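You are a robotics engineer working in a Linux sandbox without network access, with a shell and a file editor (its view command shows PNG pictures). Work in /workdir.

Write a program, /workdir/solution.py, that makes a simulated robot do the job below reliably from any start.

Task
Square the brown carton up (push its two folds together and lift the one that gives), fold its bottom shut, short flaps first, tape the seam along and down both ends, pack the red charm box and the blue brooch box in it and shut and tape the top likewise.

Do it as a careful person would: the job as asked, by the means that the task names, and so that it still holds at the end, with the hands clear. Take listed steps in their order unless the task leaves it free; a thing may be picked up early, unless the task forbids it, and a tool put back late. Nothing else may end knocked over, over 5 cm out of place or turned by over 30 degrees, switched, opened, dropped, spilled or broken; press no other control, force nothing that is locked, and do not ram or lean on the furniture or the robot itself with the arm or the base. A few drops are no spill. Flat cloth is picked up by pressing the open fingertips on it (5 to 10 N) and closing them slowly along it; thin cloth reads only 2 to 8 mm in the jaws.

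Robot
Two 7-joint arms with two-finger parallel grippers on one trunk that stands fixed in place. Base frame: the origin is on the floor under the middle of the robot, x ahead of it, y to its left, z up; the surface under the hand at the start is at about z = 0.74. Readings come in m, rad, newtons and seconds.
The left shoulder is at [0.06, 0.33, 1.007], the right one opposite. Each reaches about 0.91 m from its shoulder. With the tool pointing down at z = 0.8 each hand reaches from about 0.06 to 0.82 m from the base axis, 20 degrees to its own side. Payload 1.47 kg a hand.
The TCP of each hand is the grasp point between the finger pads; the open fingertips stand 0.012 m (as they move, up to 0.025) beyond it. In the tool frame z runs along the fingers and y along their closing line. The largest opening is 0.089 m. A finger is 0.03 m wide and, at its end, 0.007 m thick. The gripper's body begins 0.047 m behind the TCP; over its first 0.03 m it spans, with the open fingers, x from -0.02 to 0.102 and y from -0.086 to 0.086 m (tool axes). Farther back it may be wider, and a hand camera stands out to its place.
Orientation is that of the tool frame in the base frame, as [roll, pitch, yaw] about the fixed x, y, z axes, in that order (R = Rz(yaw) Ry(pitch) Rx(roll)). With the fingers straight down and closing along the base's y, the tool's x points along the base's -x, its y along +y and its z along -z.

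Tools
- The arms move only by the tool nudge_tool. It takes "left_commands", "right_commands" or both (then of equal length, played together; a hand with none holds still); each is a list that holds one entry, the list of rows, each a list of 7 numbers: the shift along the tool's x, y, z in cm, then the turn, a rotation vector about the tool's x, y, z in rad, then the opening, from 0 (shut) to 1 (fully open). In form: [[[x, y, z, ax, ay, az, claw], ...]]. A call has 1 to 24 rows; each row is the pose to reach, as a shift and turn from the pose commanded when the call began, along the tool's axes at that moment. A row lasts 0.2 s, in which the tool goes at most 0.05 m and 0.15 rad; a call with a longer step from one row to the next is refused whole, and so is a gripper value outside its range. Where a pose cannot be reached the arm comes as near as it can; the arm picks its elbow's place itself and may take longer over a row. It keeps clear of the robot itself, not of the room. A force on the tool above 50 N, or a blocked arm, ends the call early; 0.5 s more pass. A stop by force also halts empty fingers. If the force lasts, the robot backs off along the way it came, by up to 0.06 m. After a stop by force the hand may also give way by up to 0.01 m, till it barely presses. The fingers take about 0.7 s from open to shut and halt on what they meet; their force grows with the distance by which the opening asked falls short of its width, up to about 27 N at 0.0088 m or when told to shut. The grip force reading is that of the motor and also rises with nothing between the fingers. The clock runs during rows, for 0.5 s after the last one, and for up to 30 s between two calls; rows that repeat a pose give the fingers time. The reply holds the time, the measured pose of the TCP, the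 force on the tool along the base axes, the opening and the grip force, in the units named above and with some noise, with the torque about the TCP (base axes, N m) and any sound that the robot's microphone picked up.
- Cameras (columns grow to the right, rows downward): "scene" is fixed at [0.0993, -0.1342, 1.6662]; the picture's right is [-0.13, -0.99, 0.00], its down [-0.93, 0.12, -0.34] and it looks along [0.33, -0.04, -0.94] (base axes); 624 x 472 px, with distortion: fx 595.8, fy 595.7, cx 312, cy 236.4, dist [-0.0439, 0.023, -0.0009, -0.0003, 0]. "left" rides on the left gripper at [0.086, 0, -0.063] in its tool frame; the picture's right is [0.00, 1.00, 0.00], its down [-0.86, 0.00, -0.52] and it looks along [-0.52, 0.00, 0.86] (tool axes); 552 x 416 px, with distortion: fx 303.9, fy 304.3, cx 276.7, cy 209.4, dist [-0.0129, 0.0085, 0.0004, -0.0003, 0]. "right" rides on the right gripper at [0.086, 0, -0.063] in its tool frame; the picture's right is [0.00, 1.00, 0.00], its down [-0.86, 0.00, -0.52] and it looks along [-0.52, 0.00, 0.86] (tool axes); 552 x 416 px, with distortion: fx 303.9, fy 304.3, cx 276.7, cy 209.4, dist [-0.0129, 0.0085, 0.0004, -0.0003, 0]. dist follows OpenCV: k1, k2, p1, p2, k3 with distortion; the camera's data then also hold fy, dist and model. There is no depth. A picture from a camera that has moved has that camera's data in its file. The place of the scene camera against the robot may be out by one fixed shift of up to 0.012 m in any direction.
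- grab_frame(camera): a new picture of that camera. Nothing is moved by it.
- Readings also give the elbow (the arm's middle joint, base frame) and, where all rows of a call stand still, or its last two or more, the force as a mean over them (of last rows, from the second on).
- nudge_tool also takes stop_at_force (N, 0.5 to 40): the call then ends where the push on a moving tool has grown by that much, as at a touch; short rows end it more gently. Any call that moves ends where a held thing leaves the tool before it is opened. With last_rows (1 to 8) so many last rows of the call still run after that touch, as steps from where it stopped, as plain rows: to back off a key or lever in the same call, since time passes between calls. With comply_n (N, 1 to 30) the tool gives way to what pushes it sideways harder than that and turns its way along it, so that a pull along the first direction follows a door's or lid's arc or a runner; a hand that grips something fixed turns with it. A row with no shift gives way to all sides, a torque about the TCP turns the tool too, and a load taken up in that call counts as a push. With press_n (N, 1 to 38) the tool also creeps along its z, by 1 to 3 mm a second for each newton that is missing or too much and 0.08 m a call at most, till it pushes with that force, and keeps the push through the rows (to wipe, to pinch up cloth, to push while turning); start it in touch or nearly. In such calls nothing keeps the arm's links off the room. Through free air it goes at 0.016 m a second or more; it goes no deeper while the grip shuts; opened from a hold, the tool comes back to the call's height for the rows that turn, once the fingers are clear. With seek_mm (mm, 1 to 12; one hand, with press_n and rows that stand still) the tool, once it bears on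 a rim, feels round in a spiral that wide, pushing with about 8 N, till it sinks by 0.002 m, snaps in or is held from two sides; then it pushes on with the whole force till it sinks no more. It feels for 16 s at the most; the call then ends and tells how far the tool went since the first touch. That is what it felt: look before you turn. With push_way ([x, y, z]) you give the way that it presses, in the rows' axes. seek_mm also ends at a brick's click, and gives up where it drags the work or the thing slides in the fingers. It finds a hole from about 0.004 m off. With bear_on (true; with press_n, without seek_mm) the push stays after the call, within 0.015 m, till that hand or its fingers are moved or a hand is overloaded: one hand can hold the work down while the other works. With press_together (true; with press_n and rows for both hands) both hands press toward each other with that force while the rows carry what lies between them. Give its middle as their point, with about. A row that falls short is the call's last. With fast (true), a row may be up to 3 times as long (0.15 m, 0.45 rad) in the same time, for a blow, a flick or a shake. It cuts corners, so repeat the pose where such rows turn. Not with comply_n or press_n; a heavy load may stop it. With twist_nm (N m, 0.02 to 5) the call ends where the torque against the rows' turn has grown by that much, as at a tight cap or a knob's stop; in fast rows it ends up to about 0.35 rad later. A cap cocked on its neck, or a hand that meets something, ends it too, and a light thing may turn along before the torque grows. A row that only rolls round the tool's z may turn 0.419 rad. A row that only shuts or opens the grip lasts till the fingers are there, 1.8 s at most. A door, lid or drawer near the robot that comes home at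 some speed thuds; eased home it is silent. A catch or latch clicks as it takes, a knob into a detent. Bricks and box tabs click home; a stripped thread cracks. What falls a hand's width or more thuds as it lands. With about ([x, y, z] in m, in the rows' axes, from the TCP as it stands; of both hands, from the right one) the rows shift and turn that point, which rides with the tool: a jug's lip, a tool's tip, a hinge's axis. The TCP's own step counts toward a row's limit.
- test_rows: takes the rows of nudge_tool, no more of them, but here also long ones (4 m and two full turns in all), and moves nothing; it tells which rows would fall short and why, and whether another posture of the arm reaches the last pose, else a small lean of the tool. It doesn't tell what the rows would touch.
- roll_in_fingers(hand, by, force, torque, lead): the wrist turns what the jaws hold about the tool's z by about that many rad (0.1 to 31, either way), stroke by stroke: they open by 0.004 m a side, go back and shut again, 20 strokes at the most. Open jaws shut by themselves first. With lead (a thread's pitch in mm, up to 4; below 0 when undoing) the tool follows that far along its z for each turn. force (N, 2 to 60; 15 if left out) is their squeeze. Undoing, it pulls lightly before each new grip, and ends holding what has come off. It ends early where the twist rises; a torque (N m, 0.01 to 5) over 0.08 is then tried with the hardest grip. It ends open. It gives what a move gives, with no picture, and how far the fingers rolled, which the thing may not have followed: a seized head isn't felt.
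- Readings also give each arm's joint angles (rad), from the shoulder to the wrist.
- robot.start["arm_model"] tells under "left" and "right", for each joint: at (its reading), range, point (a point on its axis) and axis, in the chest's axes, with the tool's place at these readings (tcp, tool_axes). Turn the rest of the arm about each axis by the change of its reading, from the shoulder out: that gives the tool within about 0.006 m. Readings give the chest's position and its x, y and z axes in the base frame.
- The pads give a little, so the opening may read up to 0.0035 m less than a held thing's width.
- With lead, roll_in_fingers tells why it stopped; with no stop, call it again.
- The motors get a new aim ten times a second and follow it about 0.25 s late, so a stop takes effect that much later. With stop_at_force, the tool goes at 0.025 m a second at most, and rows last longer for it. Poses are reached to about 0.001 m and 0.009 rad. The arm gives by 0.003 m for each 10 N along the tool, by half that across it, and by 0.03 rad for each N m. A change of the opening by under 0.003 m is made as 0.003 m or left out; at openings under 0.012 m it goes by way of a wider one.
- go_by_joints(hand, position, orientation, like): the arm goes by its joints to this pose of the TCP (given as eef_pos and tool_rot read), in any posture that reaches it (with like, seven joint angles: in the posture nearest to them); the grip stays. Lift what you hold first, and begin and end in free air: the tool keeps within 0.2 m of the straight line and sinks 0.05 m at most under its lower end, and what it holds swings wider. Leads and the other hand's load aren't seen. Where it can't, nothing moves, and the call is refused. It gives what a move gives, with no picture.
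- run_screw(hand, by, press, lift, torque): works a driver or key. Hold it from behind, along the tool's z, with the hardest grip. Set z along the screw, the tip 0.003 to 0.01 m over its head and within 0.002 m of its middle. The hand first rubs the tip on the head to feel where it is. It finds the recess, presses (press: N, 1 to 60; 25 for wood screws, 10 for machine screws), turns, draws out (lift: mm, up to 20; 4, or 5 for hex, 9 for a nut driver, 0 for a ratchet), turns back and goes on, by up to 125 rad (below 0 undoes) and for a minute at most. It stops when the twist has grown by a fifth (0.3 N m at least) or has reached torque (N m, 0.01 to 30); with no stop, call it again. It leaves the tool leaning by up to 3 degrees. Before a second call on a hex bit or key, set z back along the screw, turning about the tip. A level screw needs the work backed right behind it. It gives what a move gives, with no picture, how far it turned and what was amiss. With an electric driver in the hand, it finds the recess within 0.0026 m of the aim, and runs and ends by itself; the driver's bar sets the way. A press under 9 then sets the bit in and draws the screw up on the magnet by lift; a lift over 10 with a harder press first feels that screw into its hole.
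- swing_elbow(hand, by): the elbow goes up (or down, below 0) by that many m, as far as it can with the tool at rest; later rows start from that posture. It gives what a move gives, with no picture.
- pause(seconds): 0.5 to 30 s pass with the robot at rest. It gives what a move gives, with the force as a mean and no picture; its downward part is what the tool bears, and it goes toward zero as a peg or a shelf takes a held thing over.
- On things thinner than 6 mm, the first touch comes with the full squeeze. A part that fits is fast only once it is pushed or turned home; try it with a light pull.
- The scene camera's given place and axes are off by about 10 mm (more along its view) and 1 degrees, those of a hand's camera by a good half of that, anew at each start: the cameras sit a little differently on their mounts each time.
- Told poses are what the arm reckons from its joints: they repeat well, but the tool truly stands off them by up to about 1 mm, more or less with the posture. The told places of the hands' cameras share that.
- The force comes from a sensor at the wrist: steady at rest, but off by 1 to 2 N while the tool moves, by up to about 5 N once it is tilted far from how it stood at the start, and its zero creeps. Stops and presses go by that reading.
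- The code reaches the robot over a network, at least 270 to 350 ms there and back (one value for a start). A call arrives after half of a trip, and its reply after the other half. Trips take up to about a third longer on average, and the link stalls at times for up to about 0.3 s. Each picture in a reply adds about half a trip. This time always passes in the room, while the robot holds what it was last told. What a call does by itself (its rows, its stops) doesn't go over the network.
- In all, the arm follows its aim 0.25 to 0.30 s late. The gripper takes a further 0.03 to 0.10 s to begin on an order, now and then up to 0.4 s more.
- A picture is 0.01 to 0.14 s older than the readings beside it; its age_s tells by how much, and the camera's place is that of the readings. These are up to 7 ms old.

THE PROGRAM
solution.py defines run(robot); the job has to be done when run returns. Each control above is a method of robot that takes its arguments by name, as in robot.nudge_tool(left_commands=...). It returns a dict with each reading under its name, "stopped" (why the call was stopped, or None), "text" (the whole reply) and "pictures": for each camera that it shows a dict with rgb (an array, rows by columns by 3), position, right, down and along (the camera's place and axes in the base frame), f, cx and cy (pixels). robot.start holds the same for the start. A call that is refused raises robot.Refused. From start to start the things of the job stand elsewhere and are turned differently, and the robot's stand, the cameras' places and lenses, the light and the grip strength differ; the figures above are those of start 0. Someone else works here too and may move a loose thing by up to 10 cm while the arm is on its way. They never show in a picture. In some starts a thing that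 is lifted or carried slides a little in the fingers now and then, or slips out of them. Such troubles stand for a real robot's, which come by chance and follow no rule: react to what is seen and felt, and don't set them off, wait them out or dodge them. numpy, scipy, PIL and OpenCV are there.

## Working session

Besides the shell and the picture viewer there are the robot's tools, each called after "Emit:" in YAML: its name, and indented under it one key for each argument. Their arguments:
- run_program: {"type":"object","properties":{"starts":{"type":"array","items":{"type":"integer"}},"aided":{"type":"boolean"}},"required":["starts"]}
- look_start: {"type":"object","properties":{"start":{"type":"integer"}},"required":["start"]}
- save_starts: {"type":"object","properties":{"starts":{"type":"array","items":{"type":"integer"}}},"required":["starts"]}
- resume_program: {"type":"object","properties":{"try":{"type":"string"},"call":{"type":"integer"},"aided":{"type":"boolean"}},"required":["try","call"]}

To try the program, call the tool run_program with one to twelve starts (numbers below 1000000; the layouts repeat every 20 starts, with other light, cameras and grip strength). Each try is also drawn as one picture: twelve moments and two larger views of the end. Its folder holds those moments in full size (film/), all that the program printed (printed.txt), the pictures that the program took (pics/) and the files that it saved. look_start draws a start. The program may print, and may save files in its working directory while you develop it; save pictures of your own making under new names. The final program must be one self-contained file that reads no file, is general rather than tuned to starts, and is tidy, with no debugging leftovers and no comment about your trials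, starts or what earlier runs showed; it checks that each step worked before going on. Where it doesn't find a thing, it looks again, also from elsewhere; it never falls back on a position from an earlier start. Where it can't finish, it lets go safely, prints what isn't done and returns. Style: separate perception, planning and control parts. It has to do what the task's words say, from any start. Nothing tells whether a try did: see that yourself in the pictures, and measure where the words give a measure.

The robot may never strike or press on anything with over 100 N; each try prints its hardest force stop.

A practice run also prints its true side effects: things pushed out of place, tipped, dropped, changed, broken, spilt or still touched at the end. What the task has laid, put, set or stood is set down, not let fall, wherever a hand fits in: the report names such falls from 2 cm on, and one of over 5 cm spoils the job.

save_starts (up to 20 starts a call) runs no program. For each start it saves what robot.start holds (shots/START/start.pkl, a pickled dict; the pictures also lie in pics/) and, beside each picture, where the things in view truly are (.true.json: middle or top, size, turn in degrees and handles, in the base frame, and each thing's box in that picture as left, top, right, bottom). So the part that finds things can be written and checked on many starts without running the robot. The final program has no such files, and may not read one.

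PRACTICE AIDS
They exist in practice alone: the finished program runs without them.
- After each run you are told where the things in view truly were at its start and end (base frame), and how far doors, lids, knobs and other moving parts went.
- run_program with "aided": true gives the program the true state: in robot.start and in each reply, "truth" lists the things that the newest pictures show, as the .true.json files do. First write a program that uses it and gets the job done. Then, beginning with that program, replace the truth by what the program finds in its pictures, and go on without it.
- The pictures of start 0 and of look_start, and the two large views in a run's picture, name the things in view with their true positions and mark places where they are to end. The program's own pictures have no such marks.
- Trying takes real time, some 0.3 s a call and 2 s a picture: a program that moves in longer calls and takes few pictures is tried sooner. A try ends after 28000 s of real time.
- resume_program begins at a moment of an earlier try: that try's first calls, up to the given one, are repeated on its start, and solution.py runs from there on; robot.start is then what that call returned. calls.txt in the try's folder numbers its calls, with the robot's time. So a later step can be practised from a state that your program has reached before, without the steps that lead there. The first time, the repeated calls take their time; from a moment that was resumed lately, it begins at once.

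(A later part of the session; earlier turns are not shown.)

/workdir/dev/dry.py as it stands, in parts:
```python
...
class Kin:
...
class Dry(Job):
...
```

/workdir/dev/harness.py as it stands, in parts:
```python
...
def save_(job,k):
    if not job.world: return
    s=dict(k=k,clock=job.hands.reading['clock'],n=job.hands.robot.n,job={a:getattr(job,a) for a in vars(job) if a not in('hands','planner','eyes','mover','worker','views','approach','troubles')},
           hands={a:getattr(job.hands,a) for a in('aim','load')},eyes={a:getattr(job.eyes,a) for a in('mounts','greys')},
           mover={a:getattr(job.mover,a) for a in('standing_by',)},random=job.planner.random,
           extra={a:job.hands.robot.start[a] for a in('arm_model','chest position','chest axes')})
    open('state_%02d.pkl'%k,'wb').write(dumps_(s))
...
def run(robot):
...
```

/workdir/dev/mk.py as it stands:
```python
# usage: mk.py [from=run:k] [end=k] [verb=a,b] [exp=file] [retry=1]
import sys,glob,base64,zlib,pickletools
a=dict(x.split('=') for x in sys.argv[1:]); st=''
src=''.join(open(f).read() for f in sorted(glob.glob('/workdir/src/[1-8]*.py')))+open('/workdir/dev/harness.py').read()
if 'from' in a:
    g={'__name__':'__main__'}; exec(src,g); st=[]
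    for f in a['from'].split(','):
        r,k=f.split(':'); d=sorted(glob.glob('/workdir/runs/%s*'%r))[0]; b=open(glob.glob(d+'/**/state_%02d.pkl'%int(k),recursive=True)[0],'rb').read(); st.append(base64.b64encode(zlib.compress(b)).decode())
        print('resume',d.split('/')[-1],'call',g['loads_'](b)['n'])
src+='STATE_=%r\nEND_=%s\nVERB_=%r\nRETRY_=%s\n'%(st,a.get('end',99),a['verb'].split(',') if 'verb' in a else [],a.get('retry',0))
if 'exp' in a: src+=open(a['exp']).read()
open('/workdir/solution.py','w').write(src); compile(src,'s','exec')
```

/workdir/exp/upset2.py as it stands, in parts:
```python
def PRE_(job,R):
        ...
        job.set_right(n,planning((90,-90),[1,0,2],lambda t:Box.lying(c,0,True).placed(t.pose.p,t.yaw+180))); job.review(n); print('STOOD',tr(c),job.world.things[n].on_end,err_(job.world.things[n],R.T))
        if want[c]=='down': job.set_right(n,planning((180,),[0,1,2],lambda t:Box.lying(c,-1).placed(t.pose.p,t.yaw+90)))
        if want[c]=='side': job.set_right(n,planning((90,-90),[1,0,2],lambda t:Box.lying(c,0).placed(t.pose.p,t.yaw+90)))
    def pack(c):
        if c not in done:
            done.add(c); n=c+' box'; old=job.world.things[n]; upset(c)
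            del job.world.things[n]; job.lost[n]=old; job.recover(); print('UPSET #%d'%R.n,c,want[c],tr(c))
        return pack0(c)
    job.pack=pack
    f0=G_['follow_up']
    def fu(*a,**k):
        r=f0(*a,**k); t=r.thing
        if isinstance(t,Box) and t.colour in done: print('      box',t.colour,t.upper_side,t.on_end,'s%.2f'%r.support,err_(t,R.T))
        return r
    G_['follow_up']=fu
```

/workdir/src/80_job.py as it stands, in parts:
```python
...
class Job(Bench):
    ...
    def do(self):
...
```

Emit:
run_program:
  starts: [140,141,142,144,145,146,147,148]
  aided: true

```text
start 140: the program crashed; ended at 87 s after 55 calls; force stops 0; side effects: none; picture: runs/092_start140/film.png
truly, at the start (base frame, m): brown carton middle [0.413, -0.212, 0.742], turned -109.0 degrees; red charm box middle [0.511, 0.015, 0.755], turned 173.0 degrees; brown carton inside top [0.371, -0.198, 0.818], turned -109.0 degrees; blue brooch box middle [0.338, -0.003, 0.757], turned 3.0 degrees; brown carton back top flap middle [0.449, -0.383, 0.751], turned to 0.0 degrees (shut 90.0, open 0.0); brown carton back wall middle [0.365, -0.354, 0.751], turned to 178.0 degrees (shut 90.0, open 0.0); brown carton front top flap middle [0.497, -0.241, 0.742], turned to 0.0 degrees (shut 90.0, open 0.0); brown carton left top flap middle [0.503, -0.211, 0.748], turned to 0.0 degrees (shut 90.0, open 0.0); carton leaflet middle [0.668, -0.22, 0.873], turned -88.0 degrees; brown carton left wall middle [0.423, -0.184, 0.748], turned to 2.0 degrees (shut 90.0, open 0.0); brown carton back bottom flap middle [0.281, -0.326, 0.751], turned to 0.0 degrees (shut 90.0, open 0.0); red tape gun middle [0.385, -0.55, 0.769], turned 1.0 degrees; brown carton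 front bottom flap middle [0.329, -0.184, 0.742], turned to 0.0 degrees (shut 90.0, open 0.0); brown carton left bottom flap middle [0.342, -0.156, 0.748], turned to 0.0 degrees (shut 90.0, open 0.0)
truly, at the end (base frame, m): brown carton middle [0.413, -0.212, 0.742], turned -109.0 degrees; red charm box middle [0.511, 0.015, 0.755], turned 173.0 degrees; brown carton inside top [0.371, -0.198, 0.818], turned -109.0 degrees; blue brooch box middle [0.338, -0.003, 0.757], turned 3.0 degrees; red tape gun middle [0.385, -0.55, 0.769], turned 1.0 degrees; brown carton back wall middle [0.365, -0.354, 0.751], turned to 178.0 degrees (shut 90.0, open 0.0); brown carton back top flap middle [0.449, -0.383, 0.751], turned to 0.0 degrees (shut 90.0, open 0.0)
truly, parts that move: brown carton back top flap turns from 90 (shut) to 0 (open) degrees: 0 at the start, 0 to 0 on the way, 0 at the end; brown carton back wall turns from 90 (shut) to 0 (open) degrees: 178 at the start, 178 to 178 on the way, 178 at the end; brown carton front top flap turns from 90 (shut) to 0 (open) degrees: 0 at the start, 0 to 0 on the way, 0 at the end; brown carton left top flap turns from 90 (shut) to 0 (open) degrees: 0 at the start, 0 to 0 on the way, 0 at the end; brown carton left wall turns from 90 (shut) to 0 (open) degrees: 2 at the start, 2 to 2 on the way, 2 at the end; brown carton back bottom flap turns from 90 (shut) to 0 (open) degrees: 0 at the start, 0 to 0 on the way, 0 at the end; brown carton front bottom flap turns from 90 (shut) to 0 (open) degrees: 0 at the start, 0 to 0 on the way, 0 at the end; brown carton left bottom flap turns from 90 (shut) to 0 (open) degrees: 0 at the start, 0 to 0 on the way, 0 at the end
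Could: variant {'red': 'side', 'blue': 'side'}
Traceback (most recent call last):
  File "solution.py", line 2947, in run
    if k: save_(job,k)
          ~~~~~^^^^^^^
  File "solution.py", line 2883, in save_
    open('state_%02d.pkl'%k,'wb').write(dumps_(s))
                                        ~~~~~~^^^
  File "solution.py", line 2843, in dumps_
    def dumps_(o): b=io.BytesIO(); Pk_(b).dump(o); return b.getvalue()
                                   ~~~~~~~~~~~^^^
AttributeError: Can't get local object 'PRE_.<locals>.pack'

start 141: the program crashed; ended at 90 s after 55 calls; force stops 0; side effects: none; picture: runs/092_start141/film.png
truly, at the start (base frame, m): brown carton middle [0.572, -0.11, 0.742], turned -91.0 degrees; red charm box middle [0.637, 0.117, 0.755], turned 106.0 degrees; brown carton inside top [0.528, -0.11, 0.818], turned -91.0 degrees; blue brooch box middle [0.495, 0.1, 0.757], turned -98.0 degrees; brown carton back bottom flap middle [0.48, -0.258, 0.751], turned to 0.0 degrees (shut 90.0, open 0.0); brown carton back wall middle [0.569, -0.26, 0.751], turned to 178.0 degrees (shut 90.0, open 0.0); brown carton front bottom flap middle [0.483, -0.109, 0.742], turned to 0.0 degrees (shut 90.0, open 0.0); brown carton back top flap middle [0.658, -0.262, 0.751], turned to 0.0 degrees (shut 90.0, open 0.0); brown carton left bottom flap middle [0.488, -0.079, 0.748], turned to 0.0 degrees (shut 90.0, open 0.0); brown carton left wall middle [0.573, -0.08, 0.748], turned to 2.0 degrees (shut 90.0, open 0.0); brown carton front top flap middle [0.661, -0.112, 0.742], turned to 0.0 degrees (shut 90.0, open 0.0); brown carton left top flap middle [0.658, -0.082, 0.748], turned to 0.0 degrees (shut 90.0, open 0.0); red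 tape gun middle [0.656, -0.5, 0.769], turned 12.0 degrees
truly, at the end (base frame, m): brown carton middle [0.572, -0.11, 0.742], turned -91.0 degrees; red charm box middle [0.637, 0.117, 0.755], turned 106.0 degrees; brown carton inside top [0.528, -0.11, 0.818], turned -91.0 degrees; blue brooch box middle [0.495, 0.1, 0.757], turned -98.0 degrees
truly, parts that move: brown carton back bottom flap turns from 90 (shut) to 0 (open) degrees: 0 at the start, 0 to 0 on the way, 0 at the end; brown carton back wall turns from 90 (shut) to 0 (open) degrees: 178 at the start, 178 to 178 on the way, 178 at the end; brown carton front bottom flap turns from 90 (shut) to 0 (open) degrees: 0 at the start, 0 to 0 on the way, 0 at the end; brown carton back top flap turns from 90 (shut) to 0 (open) degrees: 0 at the start, 0 to 0 on the way, 0 at the end; brown carton left bottom flap turns from 90 (shut) to 0 (open) degrees: 0 at the start, 0 to 0 on the way, 0 at the end; brown carton left wall turns from 90 (shut) to 0 (open) degrees: 2 at the start, 2 to 2 on the way, 2 at the end; brown carton front top flap turns from 90 (shut) to 0 (open) degrees: 0 at the start, 0 to 0 on the way, 0 at the end; brown carton left top flap turns from 90 (shut) to 0 (open) degrees: 0 at the start, 0 to 0 on the way, 0 at the end
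Could: variant {'red': 'side', 'blue': 'side'}
Traceback (most recent call last):
  File "solution.py", line 2947, in run
    if k: save_(job,k)
          ~~~~~^^^^^^^
  File "solution.py", line 2883, in save_
    open('state_%02d.pkl'%k,'wb').write(dumps_(s))
                                        ~~~~~~^^^
  File "solution.py", line 2843, in dumps_
    def dumps_(o): b=io.BytesIO(); Pk_(b).dump(o); return b.getvalue()
                                   ~~~~~~~~~~~^^^
AttributeError: Can't get local object 'PRE_.<locals>.pack'

start 142: the program crashed; ended at 90 s after 55 calls; force stops 0; side effects: none; picture: runs/092_start142/film.png
truly, at the start (base frame, m): brown carton middle [0.363, -0.117, 0.742], turned -71.0 degrees; red charm box middle [0.615, 0.036, 0.755], turned 85.0 degrees; brown carton inside top [0.321, -0.131, 0.818], turned -71.0 degrees; blue brooch box middle [0.484, 0.072, 0.757], turned -131.0 degrees; brown carton back wall middle [0.412, -0.259, 0.751], turned to 178.0 degrees (shut 90.0, open 0.0); brown carton back bottom flap middle [0.327, -0.287, 0.751], turned to 0.0 degrees (shut 90.0, open 0.0); brown carton left top flap middle [0.434, -0.061, 0.748], turned to 0.0 degrees (shut 90.0, open 0.0); brown carton back top flap middle [0.496, -0.23, 0.751], turned to 0.0 degrees (shut 90.0, open 0.0); brown carton front top flap middle [0.447, -0.088, 0.742], turned to 0.0 degrees (shut 90.0, open 0.0); brown carton left wall middle [0.354, -0.088, 0.748], turned to 2.0 degrees (shut 90.0, open 0.0); brown carton front bottom flap middle [0.279, -0.145, 0.742], turned to 0.0 degrees (shut 90.0, open 0.0); brown carton left bottom flap middle [0.273, -0.116, 0.748], turned to 0.0 degrees (shut 90.0, open 0.0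); red tape gun middle [0.389, -0.503, 0.769], turned -1.0 degrees; carton leaflet middle [0.713, -0.245, 0.873], turned -94.0 degrees
truly, at the end (base frame, m): brown carton middle [0.363, -0.117, 0.742], turned -71.0 degrees; red charm box middle [0.615, 0.036, 0.755], turned 85.0 degrees; brown carton inside top [0.321, -0.131, 0.818], turned -71.0 degrees; blue brooch box middle [0.484, 0.072, 0.757], turned -131.0 degrees; red tape gun middle [0.389, -0.503, 0.769], turned -1.0 degrees
truly, parts that move: brown carton back wall turns from 90 (shut) to 0 (open) degrees: 178 at the start, 178 to 178 on the way, 178 at the end; brown carton back bottom flap turns from 90 (shut) to 0 (open) degrees: 0 at the start, 0 to 0 on the way, 0 at the end; brown carton left top flap turns from 90 (shut) to 0 (open) degrees: 0 at the start, 0 to 0 on the way, 0 at the end; brown carton back top flap turns from 90 (shut) to 0 (open) degrees: 0 at the start, 0 to 0 on the way, 0 at the end; brown carton front top flap turns from 90 (shut) to 0 (open) degrees: 0 at the start, 0 to 0 on the way, 0 at the end; brown carton left wall turns from 90 (shut) to 0 (open) degrees: 2 at the start, 2 to 2 on the way, 2 at the end; brown carton front bottom flap turns from 90 (shut) to 0 (open) degrees: 0 at the start, 0 to 0 on the way, 0 at the end; brown carton left bottom flap turns from 90 (shut) to 0 (open) degrees: 0 at the start, 0 to 0 on the way, 0 at the end
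Could: variant {'red': 'side', 'blue': 'down'}
Traceback (most recent call last):
  File "solution.py", line 2947, in run
    if k: save_(job,k)
          ~~~~~^^^^^^^
  File "solution.py", line 2883, in save_
    open('state_%02d.pkl'%k,'wb').write(dumps_(s))
                                        ~~~~~~^^^
  File "solution.py", line 2843, in dumps_
    def dumps_(o): b=io.BytesIO(); Pk_(b).dump(o); return b.getvalue()
                                   ~~~~~~~~~~~^^^
AttributeError: Can't get local object 'PRE_.<locals>.pack'

start 144: the program crashed; ended at 88 s after 55 calls; force stops 0; side effects: none; picture: runs/092_start144/film.png
truly, at the start (base frame, m): brown carton middle [0.495, -0.067, 0.742], turned 13.0 degrees; red charm box middle [0.659, 0.211, 0.755], turned -99.0 degrees; brown carton inside top [0.505, -0.111, 0.818], turned 13.0 degrees; blue brooch box middle [0.507, 0.159, 0.757], turned -141.0 degrees; brown carton left bottom flap middle [0.485, -0.157, 0.748], turned to 0.0 degrees (shut 90.0, open 0.0); brown carton front bottom flap middle [0.515, -0.154, 0.742], turned to 0.0 degrees (shut 90.0, open 0.0); brown carton left wall middle [0.466, -0.074, 0.748], turned to 2.0 degrees (shut 90.0, open 0.0); brown carton left top flap middle [0.447, 0.009, 0.748], turned to 0.0 degrees (shut 90.0, open 0.0); brown carton front top flap middle [0.475, 0.019, 0.742], turned to 0.0 degrees (shut 90.0, open 0.0); brown carton back top flap middle [0.621, 0.053, 0.751], turned to 0.0 degrees (shut 90.0, open 0.0); red tape gun middle [0.591, -0.352, 0.769], turned 9.0 degrees; brown carton back bottom flap middle [0.661, -0.12, 0.751], turned to 0.0 degrees (shut 90.0, open 0.0); brown carton back wall middle [0.641,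 -0.033, 0.751], turned to 178.0 degrees (shut 90.0, open 0.0)
truly, at the end (base frame, m): brown carton middle [0.495, -0.067, 0.742], turned 13.0 degrees; red charm box middle [0.659, 0.211, 0.755], turned -99.0 degrees; brown carton inside top [0.505, -0.111, 0.818], turned 13.0 degrees; blue brooch box middle [0.507, 0.159, 0.757], turned -141.0 degrees
truly, parts that move: brown carton left bottom flap turns from 90 (shut) to 0 (open) degrees: 0 at the start, 0 to 0 on the way, 0 at the end; brown carton front bottom flap turns from 90 (shut) to 0 (open) degrees: 0 at the start, 0 to 0 on the way, 0 at the end; brown carton left wall turns from 90 (shut) to 0 (open) degrees: 2 at the start, 2 to 2 on the way, 2 at the end; brown carton left top flap turns from 90 (shut) to 0 (open) degrees: 0 at the start, 0 to 0 on the way, 0 at the end; brown carton front top flap turns from 90 (shut) to 0 (open) degrees: 0 at the start, 0 to 0 on the way, 0 at the end; brown carton back top flap turns from 90 (shut) to 0 (open) degrees: 0 at the start, 0 to 0 on the way, 0 at the end; brown carton back bottom flap turns from 90 (shut) to 0 (open) degrees: 0 at the start, 0 to 0 on the way, 0 at the end; brown carton back wall turns from 90 (shut) to 0 (open) degrees: 178 at the start, 178 to 178 on the way, 178 at the end
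Could: variant {'red': 'end', 'blue': 'side'}
Traceback (most recent call last):
  File "solution.py", line 2947, in run
    if k: save_(job,k)
          ~~~~~^^^^^^^
  File "solution.py", line 2883, in save_
    open('state_%02d.pkl'%k,'wb').write(dumps_(s))
                                        ~~~~~~^^^
  File "solution.py", line 2843, in dumps_
    def dumps_(o): b=io.BytesIO(); Pk_(b).dump(o); return b.getvalue()
                                   ~~~~~~~~~~~^^^
AttributeError: Can't get local object 'PRE_.<locals>.pack'

start 145: the program crashed; ended at 90 s after 55 calls; force stops 0; side effects: none; picture: runs/092_start145/film.png
truly, at the start (base frame, m): brown carton middle [0.524, 0.029, 0.742], turned -59.0 degrees; red charm box middle [0.627, 0.24, 0.755], turned 77.0 degrees; brown carton inside top [0.486, 0.006, 0.818], turned -59.0 degrees; blue brooch box middle [0.431, 0.202, 0.757], turned -111.0 degrees; brown carton back bottom flap middle [0.524, -0.145, 0.751], turned to 0.0 degrees (shut 90.0, open 0.0); brown carton front bottom flap middle [0.448, -0.016, 0.742], turned to 0.0 degrees (shut 90.0, open 0.0); brown carton left bottom flap middle [0.436, 0.012, 0.748], turned to 0.0 degrees (shut 90.0, open 0.0); brown carton back wall middle [0.601, -0.1, 0.751], turned to 178.0 degrees (shut 90.0, open 0.0); brown carton left wall middle [0.509, 0.055, 0.748], turned to 2.0 degrees (shut 90.0, open 0.0); brown carton left top flap middle [0.582, 0.098, 0.748], turned to 0.0 degrees (shut 90.0, open 0.0); brown carton back top flap middle [0.677, -0.055, 0.751], turned to 0.0 degrees (shut 90.0, open 0.0); brown carton front top flap middle [0.601, 0.074, 0.742], turned to 0.0 degrees (shut 90.0, open 0.0); red tape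 gun middle [0.563, -0.372, 0.769], turned 6.0 degrees
truly, at the end (base frame, m): brown carton middle [0.524, 0.029, 0.742], turned -59.0 degrees; red charm box middle [0.627, 0.24, 0.755], turned 77.0 degrees; brown carton inside top [0.486, 0.006, 0.818], turned -59.0 degrees; blue brooch box middle [0.431, 0.202, 0.757], turned -111.0 degrees
truly, parts that move: brown carton back bottom flap turns from 90 (shut) to 0 (open) degrees: 0 at the start, 0 to 0 on the way, 0 at the end; brown carton front bottom flap turns from 90 (shut) to 0 (open) degrees: 0 at the start, 0 to 0 on the way, 0 at the end; brown carton left bottom flap turns from 90 (shut) to 0 (open) degrees: 0 at the start, 0 to 0 on the way, 0 at the end; brown carton back wall turns from 90 (shut) to 0 (open) degrees: 178 at the start, 178 to 178 on the way, 178 at the end; brown carton left wall turns from 90 (shut) to 0 (open) degrees: 2 at the start, 2 to 2 on the way, 2 at the end; brown carton left top flap turns from 90 (shut) to 0 (open) degrees: 0 at the start, 0 to 0 on the way, 0 at the end; brown carton back top flap turns from 90 (shut) to 0 (open) degrees: 0 at the start, 0 to 0 on the way, 0 at the end; brown carton front top flap turns from 90 (shut) to 0 (open) degrees: 0 at the start, 0 to 0 on the way, 0 at the end
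Could: variant {'red': 'down', 'blue': 'end'}
Traceback (most recent call last):
  File "solution.py", line 2947, in run
    if k: save_(job,k)
          ~~~~~^^^^^^^
  File "solution.py", line 2883, in save_
    open('state_%02d.pkl'%k,'wb').write(dumps_(s))
                                        ~~~~~~^^^
  File "solution.py", line 2843, in dumps_
    def dumps_(o): b=io.BytesIO(); Pk_(b).dump(o); return b.getvalue()
                                   ~~~~~~~~~~~^^^
AttributeError: Can't get local object 'PRE_.<locals>.pack'

start 146: the program crashed; ended at 91 s after 54 calls; force stops 0; side effects: none; picture: runs/092_start146/film.png
truly, at the start (base frame, m): brown carton middle [0.494, -0.018, 0.742], turned -98.0 degrees; red charm box middle [0.604, 0.224, 0.755], turned 6.0 degrees; brown carton inside top [0.45, -0.012, 0.818], turned -98.0 degrees; blue brooch box middle [0.35, 0.183, 0.757], turned -128.0 degrees; brown carton back bottom flap middle [0.386, -0.155, 0.751], turned to 0.0 degrees (shut 90.0, open 0.0); brown carton back wall middle [0.474, -0.167, 0.751], turned to 178.0 degrees (shut 90.0, open 0.0); brown carton front bottom flap middle [0.406, -0.006, 0.742], turned to 0.0 degrees (shut 90.0, open 0.0); brown carton left bottom flap middle [0.414, 0.023, 0.748], turned to 0.0 degrees (shut 90.0, open 0.0); brown carton left wall middle [0.498, 0.012, 0.748], turned to 2.0 degrees (shut 90.0, open 0.0); brown carton back top flap middle [0.562, -0.178, 0.751], turned to 0.0 degrees (shut 90.0, open 0.0); brown carton front top flap middle [0.582, -0.03, 0.742], turned to 0.0 degrees (shut 90.0, open 0.0); brown carton left top flap middle [0.582, 0.0, 0.748], turned to 0.0 degrees (shut 90.0, open 0.0); red tape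 gun middle [0.499, -0.37, 0.769], turned 9.0 degrees
truly, at the end (base frame, m): brown carton middle [0.494, -0.018, 0.742], turned -98.0 degrees; red charm box middle [0.604, 0.224, 0.755], turned 6.0 degrees; brown carton inside top [0.45, -0.012, 0.818], turned -98.0 degrees; blue brooch box middle [0.35, 0.183, 0.757], turned -128.0 degrees; red tape gun middle [0.499, -0.37, 0.769], turned 9.0 degrees
truly, parts that move: brown carton back bottom flap turns from 90 (shut) to 0 (open) degrees: 0 at the start, 0 to 0 on the way, 0 at the end; brown carton back wall turns from 90 (shut) to 0 (open) degrees: 178 at the start, 178 to 178 on the way, 178 at the end; brown carton front bottom flap turns from 90 (shut) to 0 (open) degrees: 0 at the start, 0 to 0 on the way, 0 at the end; brown carton left bottom flap turns from 90 (shut) to 0 (open) degrees: 0 at the start, 0 to 0 on the way, 0 at the end; brown carton left wall turns from 90 (shut) to 0 (open) degrees: 2 at the start, 2 to 2 on the way, 2 at the end; brown carton back top flap turns from 90 (shut) to 0 (open) degrees: 0 at the start, 0 to 0 on the way, 0 at the end; brown carton front top flap turns from 90 (shut) to 0 (open) degrees: 0 at the start, 0 to 0 on the way, 0 at the end; brown carton left top flap turns from 90 (shut) to 0 (open) degrees: 0 at the start, 0 to 0 on the way, 0 at the end
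Could: variant {'red': 'end', 'blue': 'side'}
Traceback (most recent call last):
  File "solution.py", line 2947, in run
    if k: save_(job,k)
          ~~~~~^^^^^^^
  File "solution.py", line 2883, in save_
    open('state_%02d.pkl'%k,'wb').write(dumps_(s))
                                        ~~~~~~^^^
  File "solution.py", line 2843, in dumps_
    def dumps_(o): b=io.BytesIO(); Pk_(b).dump(o); return b.getvalue()
                                   ~~~~~~~~~~~^^^
AttributeError: Can't get local object 'PRE_.<locals>.pack'

start 147: the program crashed; ended at 93 s after 55 calls; force stops 0; side effects: none; picture: runs/092_start147/film.png
truly, at the start (base frame, m): brown carton middle [0.53, -0.108, 0.742], turned -94.0 degrees; red charm box middle [0.533, 0.141, 0.755], turned 62.0 degrees; brown carton inside top [0.485, -0.104, 0.818], turned -94.0 degrees; blue brooch box middle [0.403, 0.087, 0.757], turned 12.0 degrees; brown carton back bottom flap middle [0.431, -0.251, 0.751], turned to 0.0 degrees (shut 90.0, open 0.0); brown carton front bottom flap middle [0.441, -0.101, 0.742], turned to 0.0 degrees (shut 90.0, open 0.0); brown carton left bottom flap middle [0.447, -0.071, 0.748], turned to 0.0 degrees (shut 90.0, open 0.0); brown carton back wall middle [0.519, -0.257, 0.751], turned to 178.0 degrees (shut 90.0, open 0.0); brown carton right bottom flap middle [0.432, -0.281, 0.744], turned to -0.0 degrees (shut 90.0, open 0.0); brown carton left wall middle [0.532, -0.078, 0.748], turned to 2.0 degrees (shut 90.0, open 0.0); brown carton right wall middle [0.517, -0.287, 0.744], turned to 2.0 degrees (shut 90.0, open 0.0); brown carton back top flap middle [0.608, -0.264, 0.751], turned to 0.0 degrees (shut 90.0, open 0.0);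 brown carton left top flap middle [0.617, -0.084, 0.748], turned to 0.0 degrees (shut 90.0, open 0.0); brown carton front top flap middle [0.619, -0.114, 0.742], turned to 0.0 degrees (shut 90.0, open 0.0); brown carton right top flap middle [0.602, -0.293, 0.744], turned to -0.0 degrees (shut 90.0, open 0.0); carton leaflet middle [0.778, -0.107, 0.873], turned -80.0 degrees
truly, at the end (base frame, m): brown carton middle [0.53, -0.108, 0.742], turned -94.0 degrees; red charm box middle [0.533, 0.141, 0.755], turned 62.0 degrees; brown carton inside top [0.485, -0.104, 0.818], turned -94.0 degrees; blue brooch box middle [0.403, 0.087, 0.757], turned 12.0 degrees
truly, parts that move: brown carton back bottom flap turns from 90 (shut) to 0 (open) degrees: 0 at the start, 0 to 0 on the way, 0 at the end; brown carton front bottom flap turns from 90 (shut) to 0 (open) degrees: 0 at the start, 0 to 0 on the way, 0 at the end; brown carton left bottom flap turns from 90 (shut) to 0 (open) degrees: 0 at the start, 0 to 0 on the way, 0 at the end; brown carton back wall turns from 90 (shut) to 0 (open) degrees: 178 at the start, 178 to 178 on the way, 178 at the end; brown carton right bottom flap turns from 90 (shut) to 0 (open) degrees: -0 at the start, -0 to -0 on the way, -0 at the end; brown carton left wall turns from 90 (shut) to 0 (open) degrees: 2 at the start, 2 to 2 on the way, 2 at the end; brown carton right wall turns from 90 (shut) to 0 (open) degrees: 2 at the start, 2 to 2 on the way, 2 at the end; brown carton back top flap turns from 90 (shut) to 0 (open) degrees: 0 at the start, 0 to 0 on the way, 0 at the end
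Could: variant {'red': 'side', 'blue': 'side'}
Traceback (most recent call last):
  File "solution.py", line 2947, in run
    if k: save_(job,k)
          ~~~~~^^^^^^^
  File "solution.py", line 2883, in save_
    open('state_%02d.pkl'%k,'wb').write(dumps_(s))
                                        ~~~~~~^^^
  File "solution.py", line 2843, in dumps_
    def dumps_(o): b=io.BytesIO(); Pk_(b).dump(o); return b.getvalue()
                                   ~~~~~~~~~~~^^^
AttributeError: Can't get local object 'PRE_.<locals>.pack'

start 148: the program crashed; ended at 87 s after 54 calls; force stops 0; side effects: none; picture: runs/092_start148/film.png
truly, at the start (base frame, m): brown carton middle [0.466, -0.007, 0.742], turned -120.0 degrees; red charm box middle [0.63, 0.189, 0.755], turned -105.0 degrees; brown carton inside top [0.428, 0.016, 0.818], turned -120.0 degrees; blue brooch box middle [0.429, 0.218, 0.757], turned -57.0 degrees; brown carton back wall middle [0.39, -0.136, 0.751], turned to 178.0 degrees (shut 90.0, open 0.0); brown carton back bottom flap middle [0.314, -0.091, 0.751], turned to 0.0 degrees (shut 90.0, open 0.0); brown carton back top flap middle [0.467, -0.181, 0.751], turned to 0.0 degrees (shut 90.0, open 0.0); brown carton front bottom flap middle [0.39, 0.038, 0.742], turned to 0.0 degrees (shut 90.0, open 0.0); brown carton left wall middle [0.482, 0.019, 0.748], turned to 2.0 degrees (shut 90.0, open 0.0); brown carton left bottom flap middle [0.408, 0.062, 0.748], turned to 0.0 degrees (shut 90.0, open 0.0); brown carton front top flap middle [0.543, -0.052, 0.742], turned to 0.0 degrees (shut 90.0, open 0.0); brown carton left top flap middle [0.555, -0.024, 0.748], turned to 0.0 degrees (shut 90.0, open 0.0);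 red tape gun middle [0.451, -0.38, 0.769], turned 4.0 degrees; carton leaflet middle [0.754, -0.138, 0.873], turned -90.0 degrees
truly, at the end (base frame, m): brown carton middle [0.466, -0.007, 0.742], turned -120.0 degrees; red charm box middle [0.63, 0.189, 0.755], turned -105.0 degrees; brown carton inside top [0.428, 0.016, 0.818], turned -120.0 degrees; blue brooch box middle [0.429, 0.218, 0.757], turned -57.0 degrees; red tape gun middle [0.451, -0.38, 0.769], turned 4.0 degrees
truly, parts that move: brown carton back wall turns from 90 (shut) to 0 (open) degrees: 178 at the start, 178 to 178 on the way, 178 at the end; brown carton back bottom flap turns from 90 (shut) to 0 (open) degrees: 0 at the start, 0 to 0 on the way, 0 at the end; brown carton back top flap turns from 90 (shut) to 0 (open) degrees: 0 at the start, 0 to 0 on the way, 0 at the end; brown carton front bottom flap turns from 90 (shut) to 0 (open) degrees: 0 at the start, 0 to 0 on the way, 0 at the end; brown carton left wall turns from 90 (shut) to 0 (open) degrees: 2 at the start, 2 to 2 on the way, 2 at the end; brown carton left bottom flap turns from 90 (shut) to 0 (open) degrees: 0 at the start, 0 to 0 on the way, 0 at the end; brown carton front top flap turns from 90 (shut) to 0 (open) degrees: 0 at the start, 0 to 0 on the way, 0 at the end; brown carton left top flap turns from 90 (shut) to 0 (open) degrees: 0 at the start, 0 to 0 on the way, 0 at the end
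Could: variant {'red': 'side', 'blue': 'side'}
Traceback (most recent call last):
  File "solution.py", line 2947, in run
    if k: save_(job,k)
          ~~~~~^^^^^^^
  File "solution.py", line 2883, in save_
    open('state_%02d.pkl'%k,'wb').write(dumps_(s))
                                        ~~~~~~^^^
  File "solution.py", line 2843, in dumps_
    def dumps_(o): b=io.BytesIO(); Pk_(b).dump(o); return b.getvalue()
                                   ~~~~~~~~~~~^^^
AttributeError: Can't get local object 'PRE_.<locals>.pack'
```

```bash
cd /workdir && sed -i 's/^    job.pack=pack$/    type(job).pack=lambda s,c:pack(c)/' exp/upset2.py && cat > /tmp/dryexp.py <<'EOF'
import sys,os,collections
A=sys.argv[1:]
exec(open('/workdir/dev/dry.py').read().split("if __name__")[0]); exec(open('/workdir/dev/harness.py').read().split('def run(robot)')[0]); exec(open('/workdir/exp/upset2.py').read())
k=int(A[0]); R=Kin(k); j=Dry(R); j.k=k; j.log=[]; j.done=set(); j.r=np.random.default_rng(k)
R.T=collections.defaultdict(dict); os.chdir('/tmp'); PRE_(j,R); t0=time.time(); pr=print
def print(*a): j.log.append('<'+' '.join(map(str,a))[:70]+'>')
j.do(); save_(j,99); pr(k,'%.0fs'%(time.time()-t0),*j.log[next((i-1 for i,l in enumerate(j.log) if 'tilt' in l),0):])
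EOF
nproc; for k in 0 1 2 4 5 6 7 8; do (OMP_NUM_THREADS=1 timeout 550 python3 /tmp/dryexp.py $k 2>&1 | tail -2 | cut -c1-520 > /tmp/de_$k.txt) & done; wait; cat /tmp/de_*.txt
```

```text
2
  File "<string>", line 42, in err_
KeyError: 'centre'
Could: variant {'red': 'end', 'blue': 'side'}
1 217s drag squa tipp shor carr long gun_ TAPE 1.1 y.........y tipp tipp carr <Could not pack the red box yet: the hands have no room at the red box> <      box red 1 False s1.00 ?> box_ <      box red 1 False s1.00 ?> pack <Could not pack the blue box yet: the hands have no room at the blue bo> <      box blue 1 False s1.00 ?> box_ <      box blue 1 False s1.00 ?> pack shor carr long gun_ TAPE 0.9 y.........y
  File "<string>", line 42, in err_
KeyError: 'centre'
  File "<string>", line 42, in err_
KeyError: 'centre'
  File "<string>", line 42, in err_
KeyError: 'centre'
  File "<string>", line 42, in err_
KeyError: 'centre'
  File "<string>", line 42, in err_
KeyError: 'centre'
  File "<string>", line 42, in err_
KeyError: 'centre'
```

```bash
cd /workdir && sed -i "s/R.T=collections.defaultdict(dict)/R.T=collections.defaultdict(lambda:dict(centre=[0,0,0],yaw=0))/" /tmp/dryexp.py && sed -i "s/^def print(\*a): .*/def print(*a): j.log.append('<'+' '.join(map(str,a))[:60]+'>' if a[0][0]=='C' else '')/" /tmp/dryexp.py; for k in 0 2 4 5 6 7 8 9; do (OMP_NUM_THREADS=1 timeout 560 python3 /tmp/dryexp.py $k 2>&1 | tail -1 | tr -s ' ' | cut -c1-380 > /tmp/de_$k.txt) & done; wait; rm /tmp/de_1.txt; cat /tmp/de_*.txt
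```

```text
0 362s carr tilt tilt box_ pack <Could not pack the blue box yet: the hands have no room at t> box_ box_ pack shor carr long gun_ 1.2 TAPE 0.7 yyy
2 333s carr tilt tilt 1.2 box_ pack tilt box_ pack shor carr long gun_ 1.6 TAPE 0.6 y...yy
4 243s carr tilt tilt box_ pack tilt 1.3 tilt 1.6 box_ pack shor carr long gun_ TAPE 1.4 y.........y
5 250s carr tilt tilt box_ pack tilt tilt box_ pack shor carr long gun_ TAPE 0.9 y....yy
6 327s carr tilt tilt box_ pack tilt 1.3 tilt 1.1 box_ pack shor carr long gun_ 1.4 TAPE 1.0 yyy
7 235s carr tilt 1.6 tilt 1.1 box_ pack tilt box_ pack shor carr long gun_ TAPE 2.3 ...yyy
8 271s carr tilt box_ pack tilt tilt box_ pack shor carr long 1.2 gun_ 2.0 TAPE 1.0 yyy
9 271s carr tilt box_ pack tilt 1.0 tilt 1.1 box_ pack shor carr long gun_ TAPE 1.0 yyy
```

```bash
cd /workdir && python3 dev/mk.py retry=1 exp=exp/upset2.py
```

```text
(no output)
```

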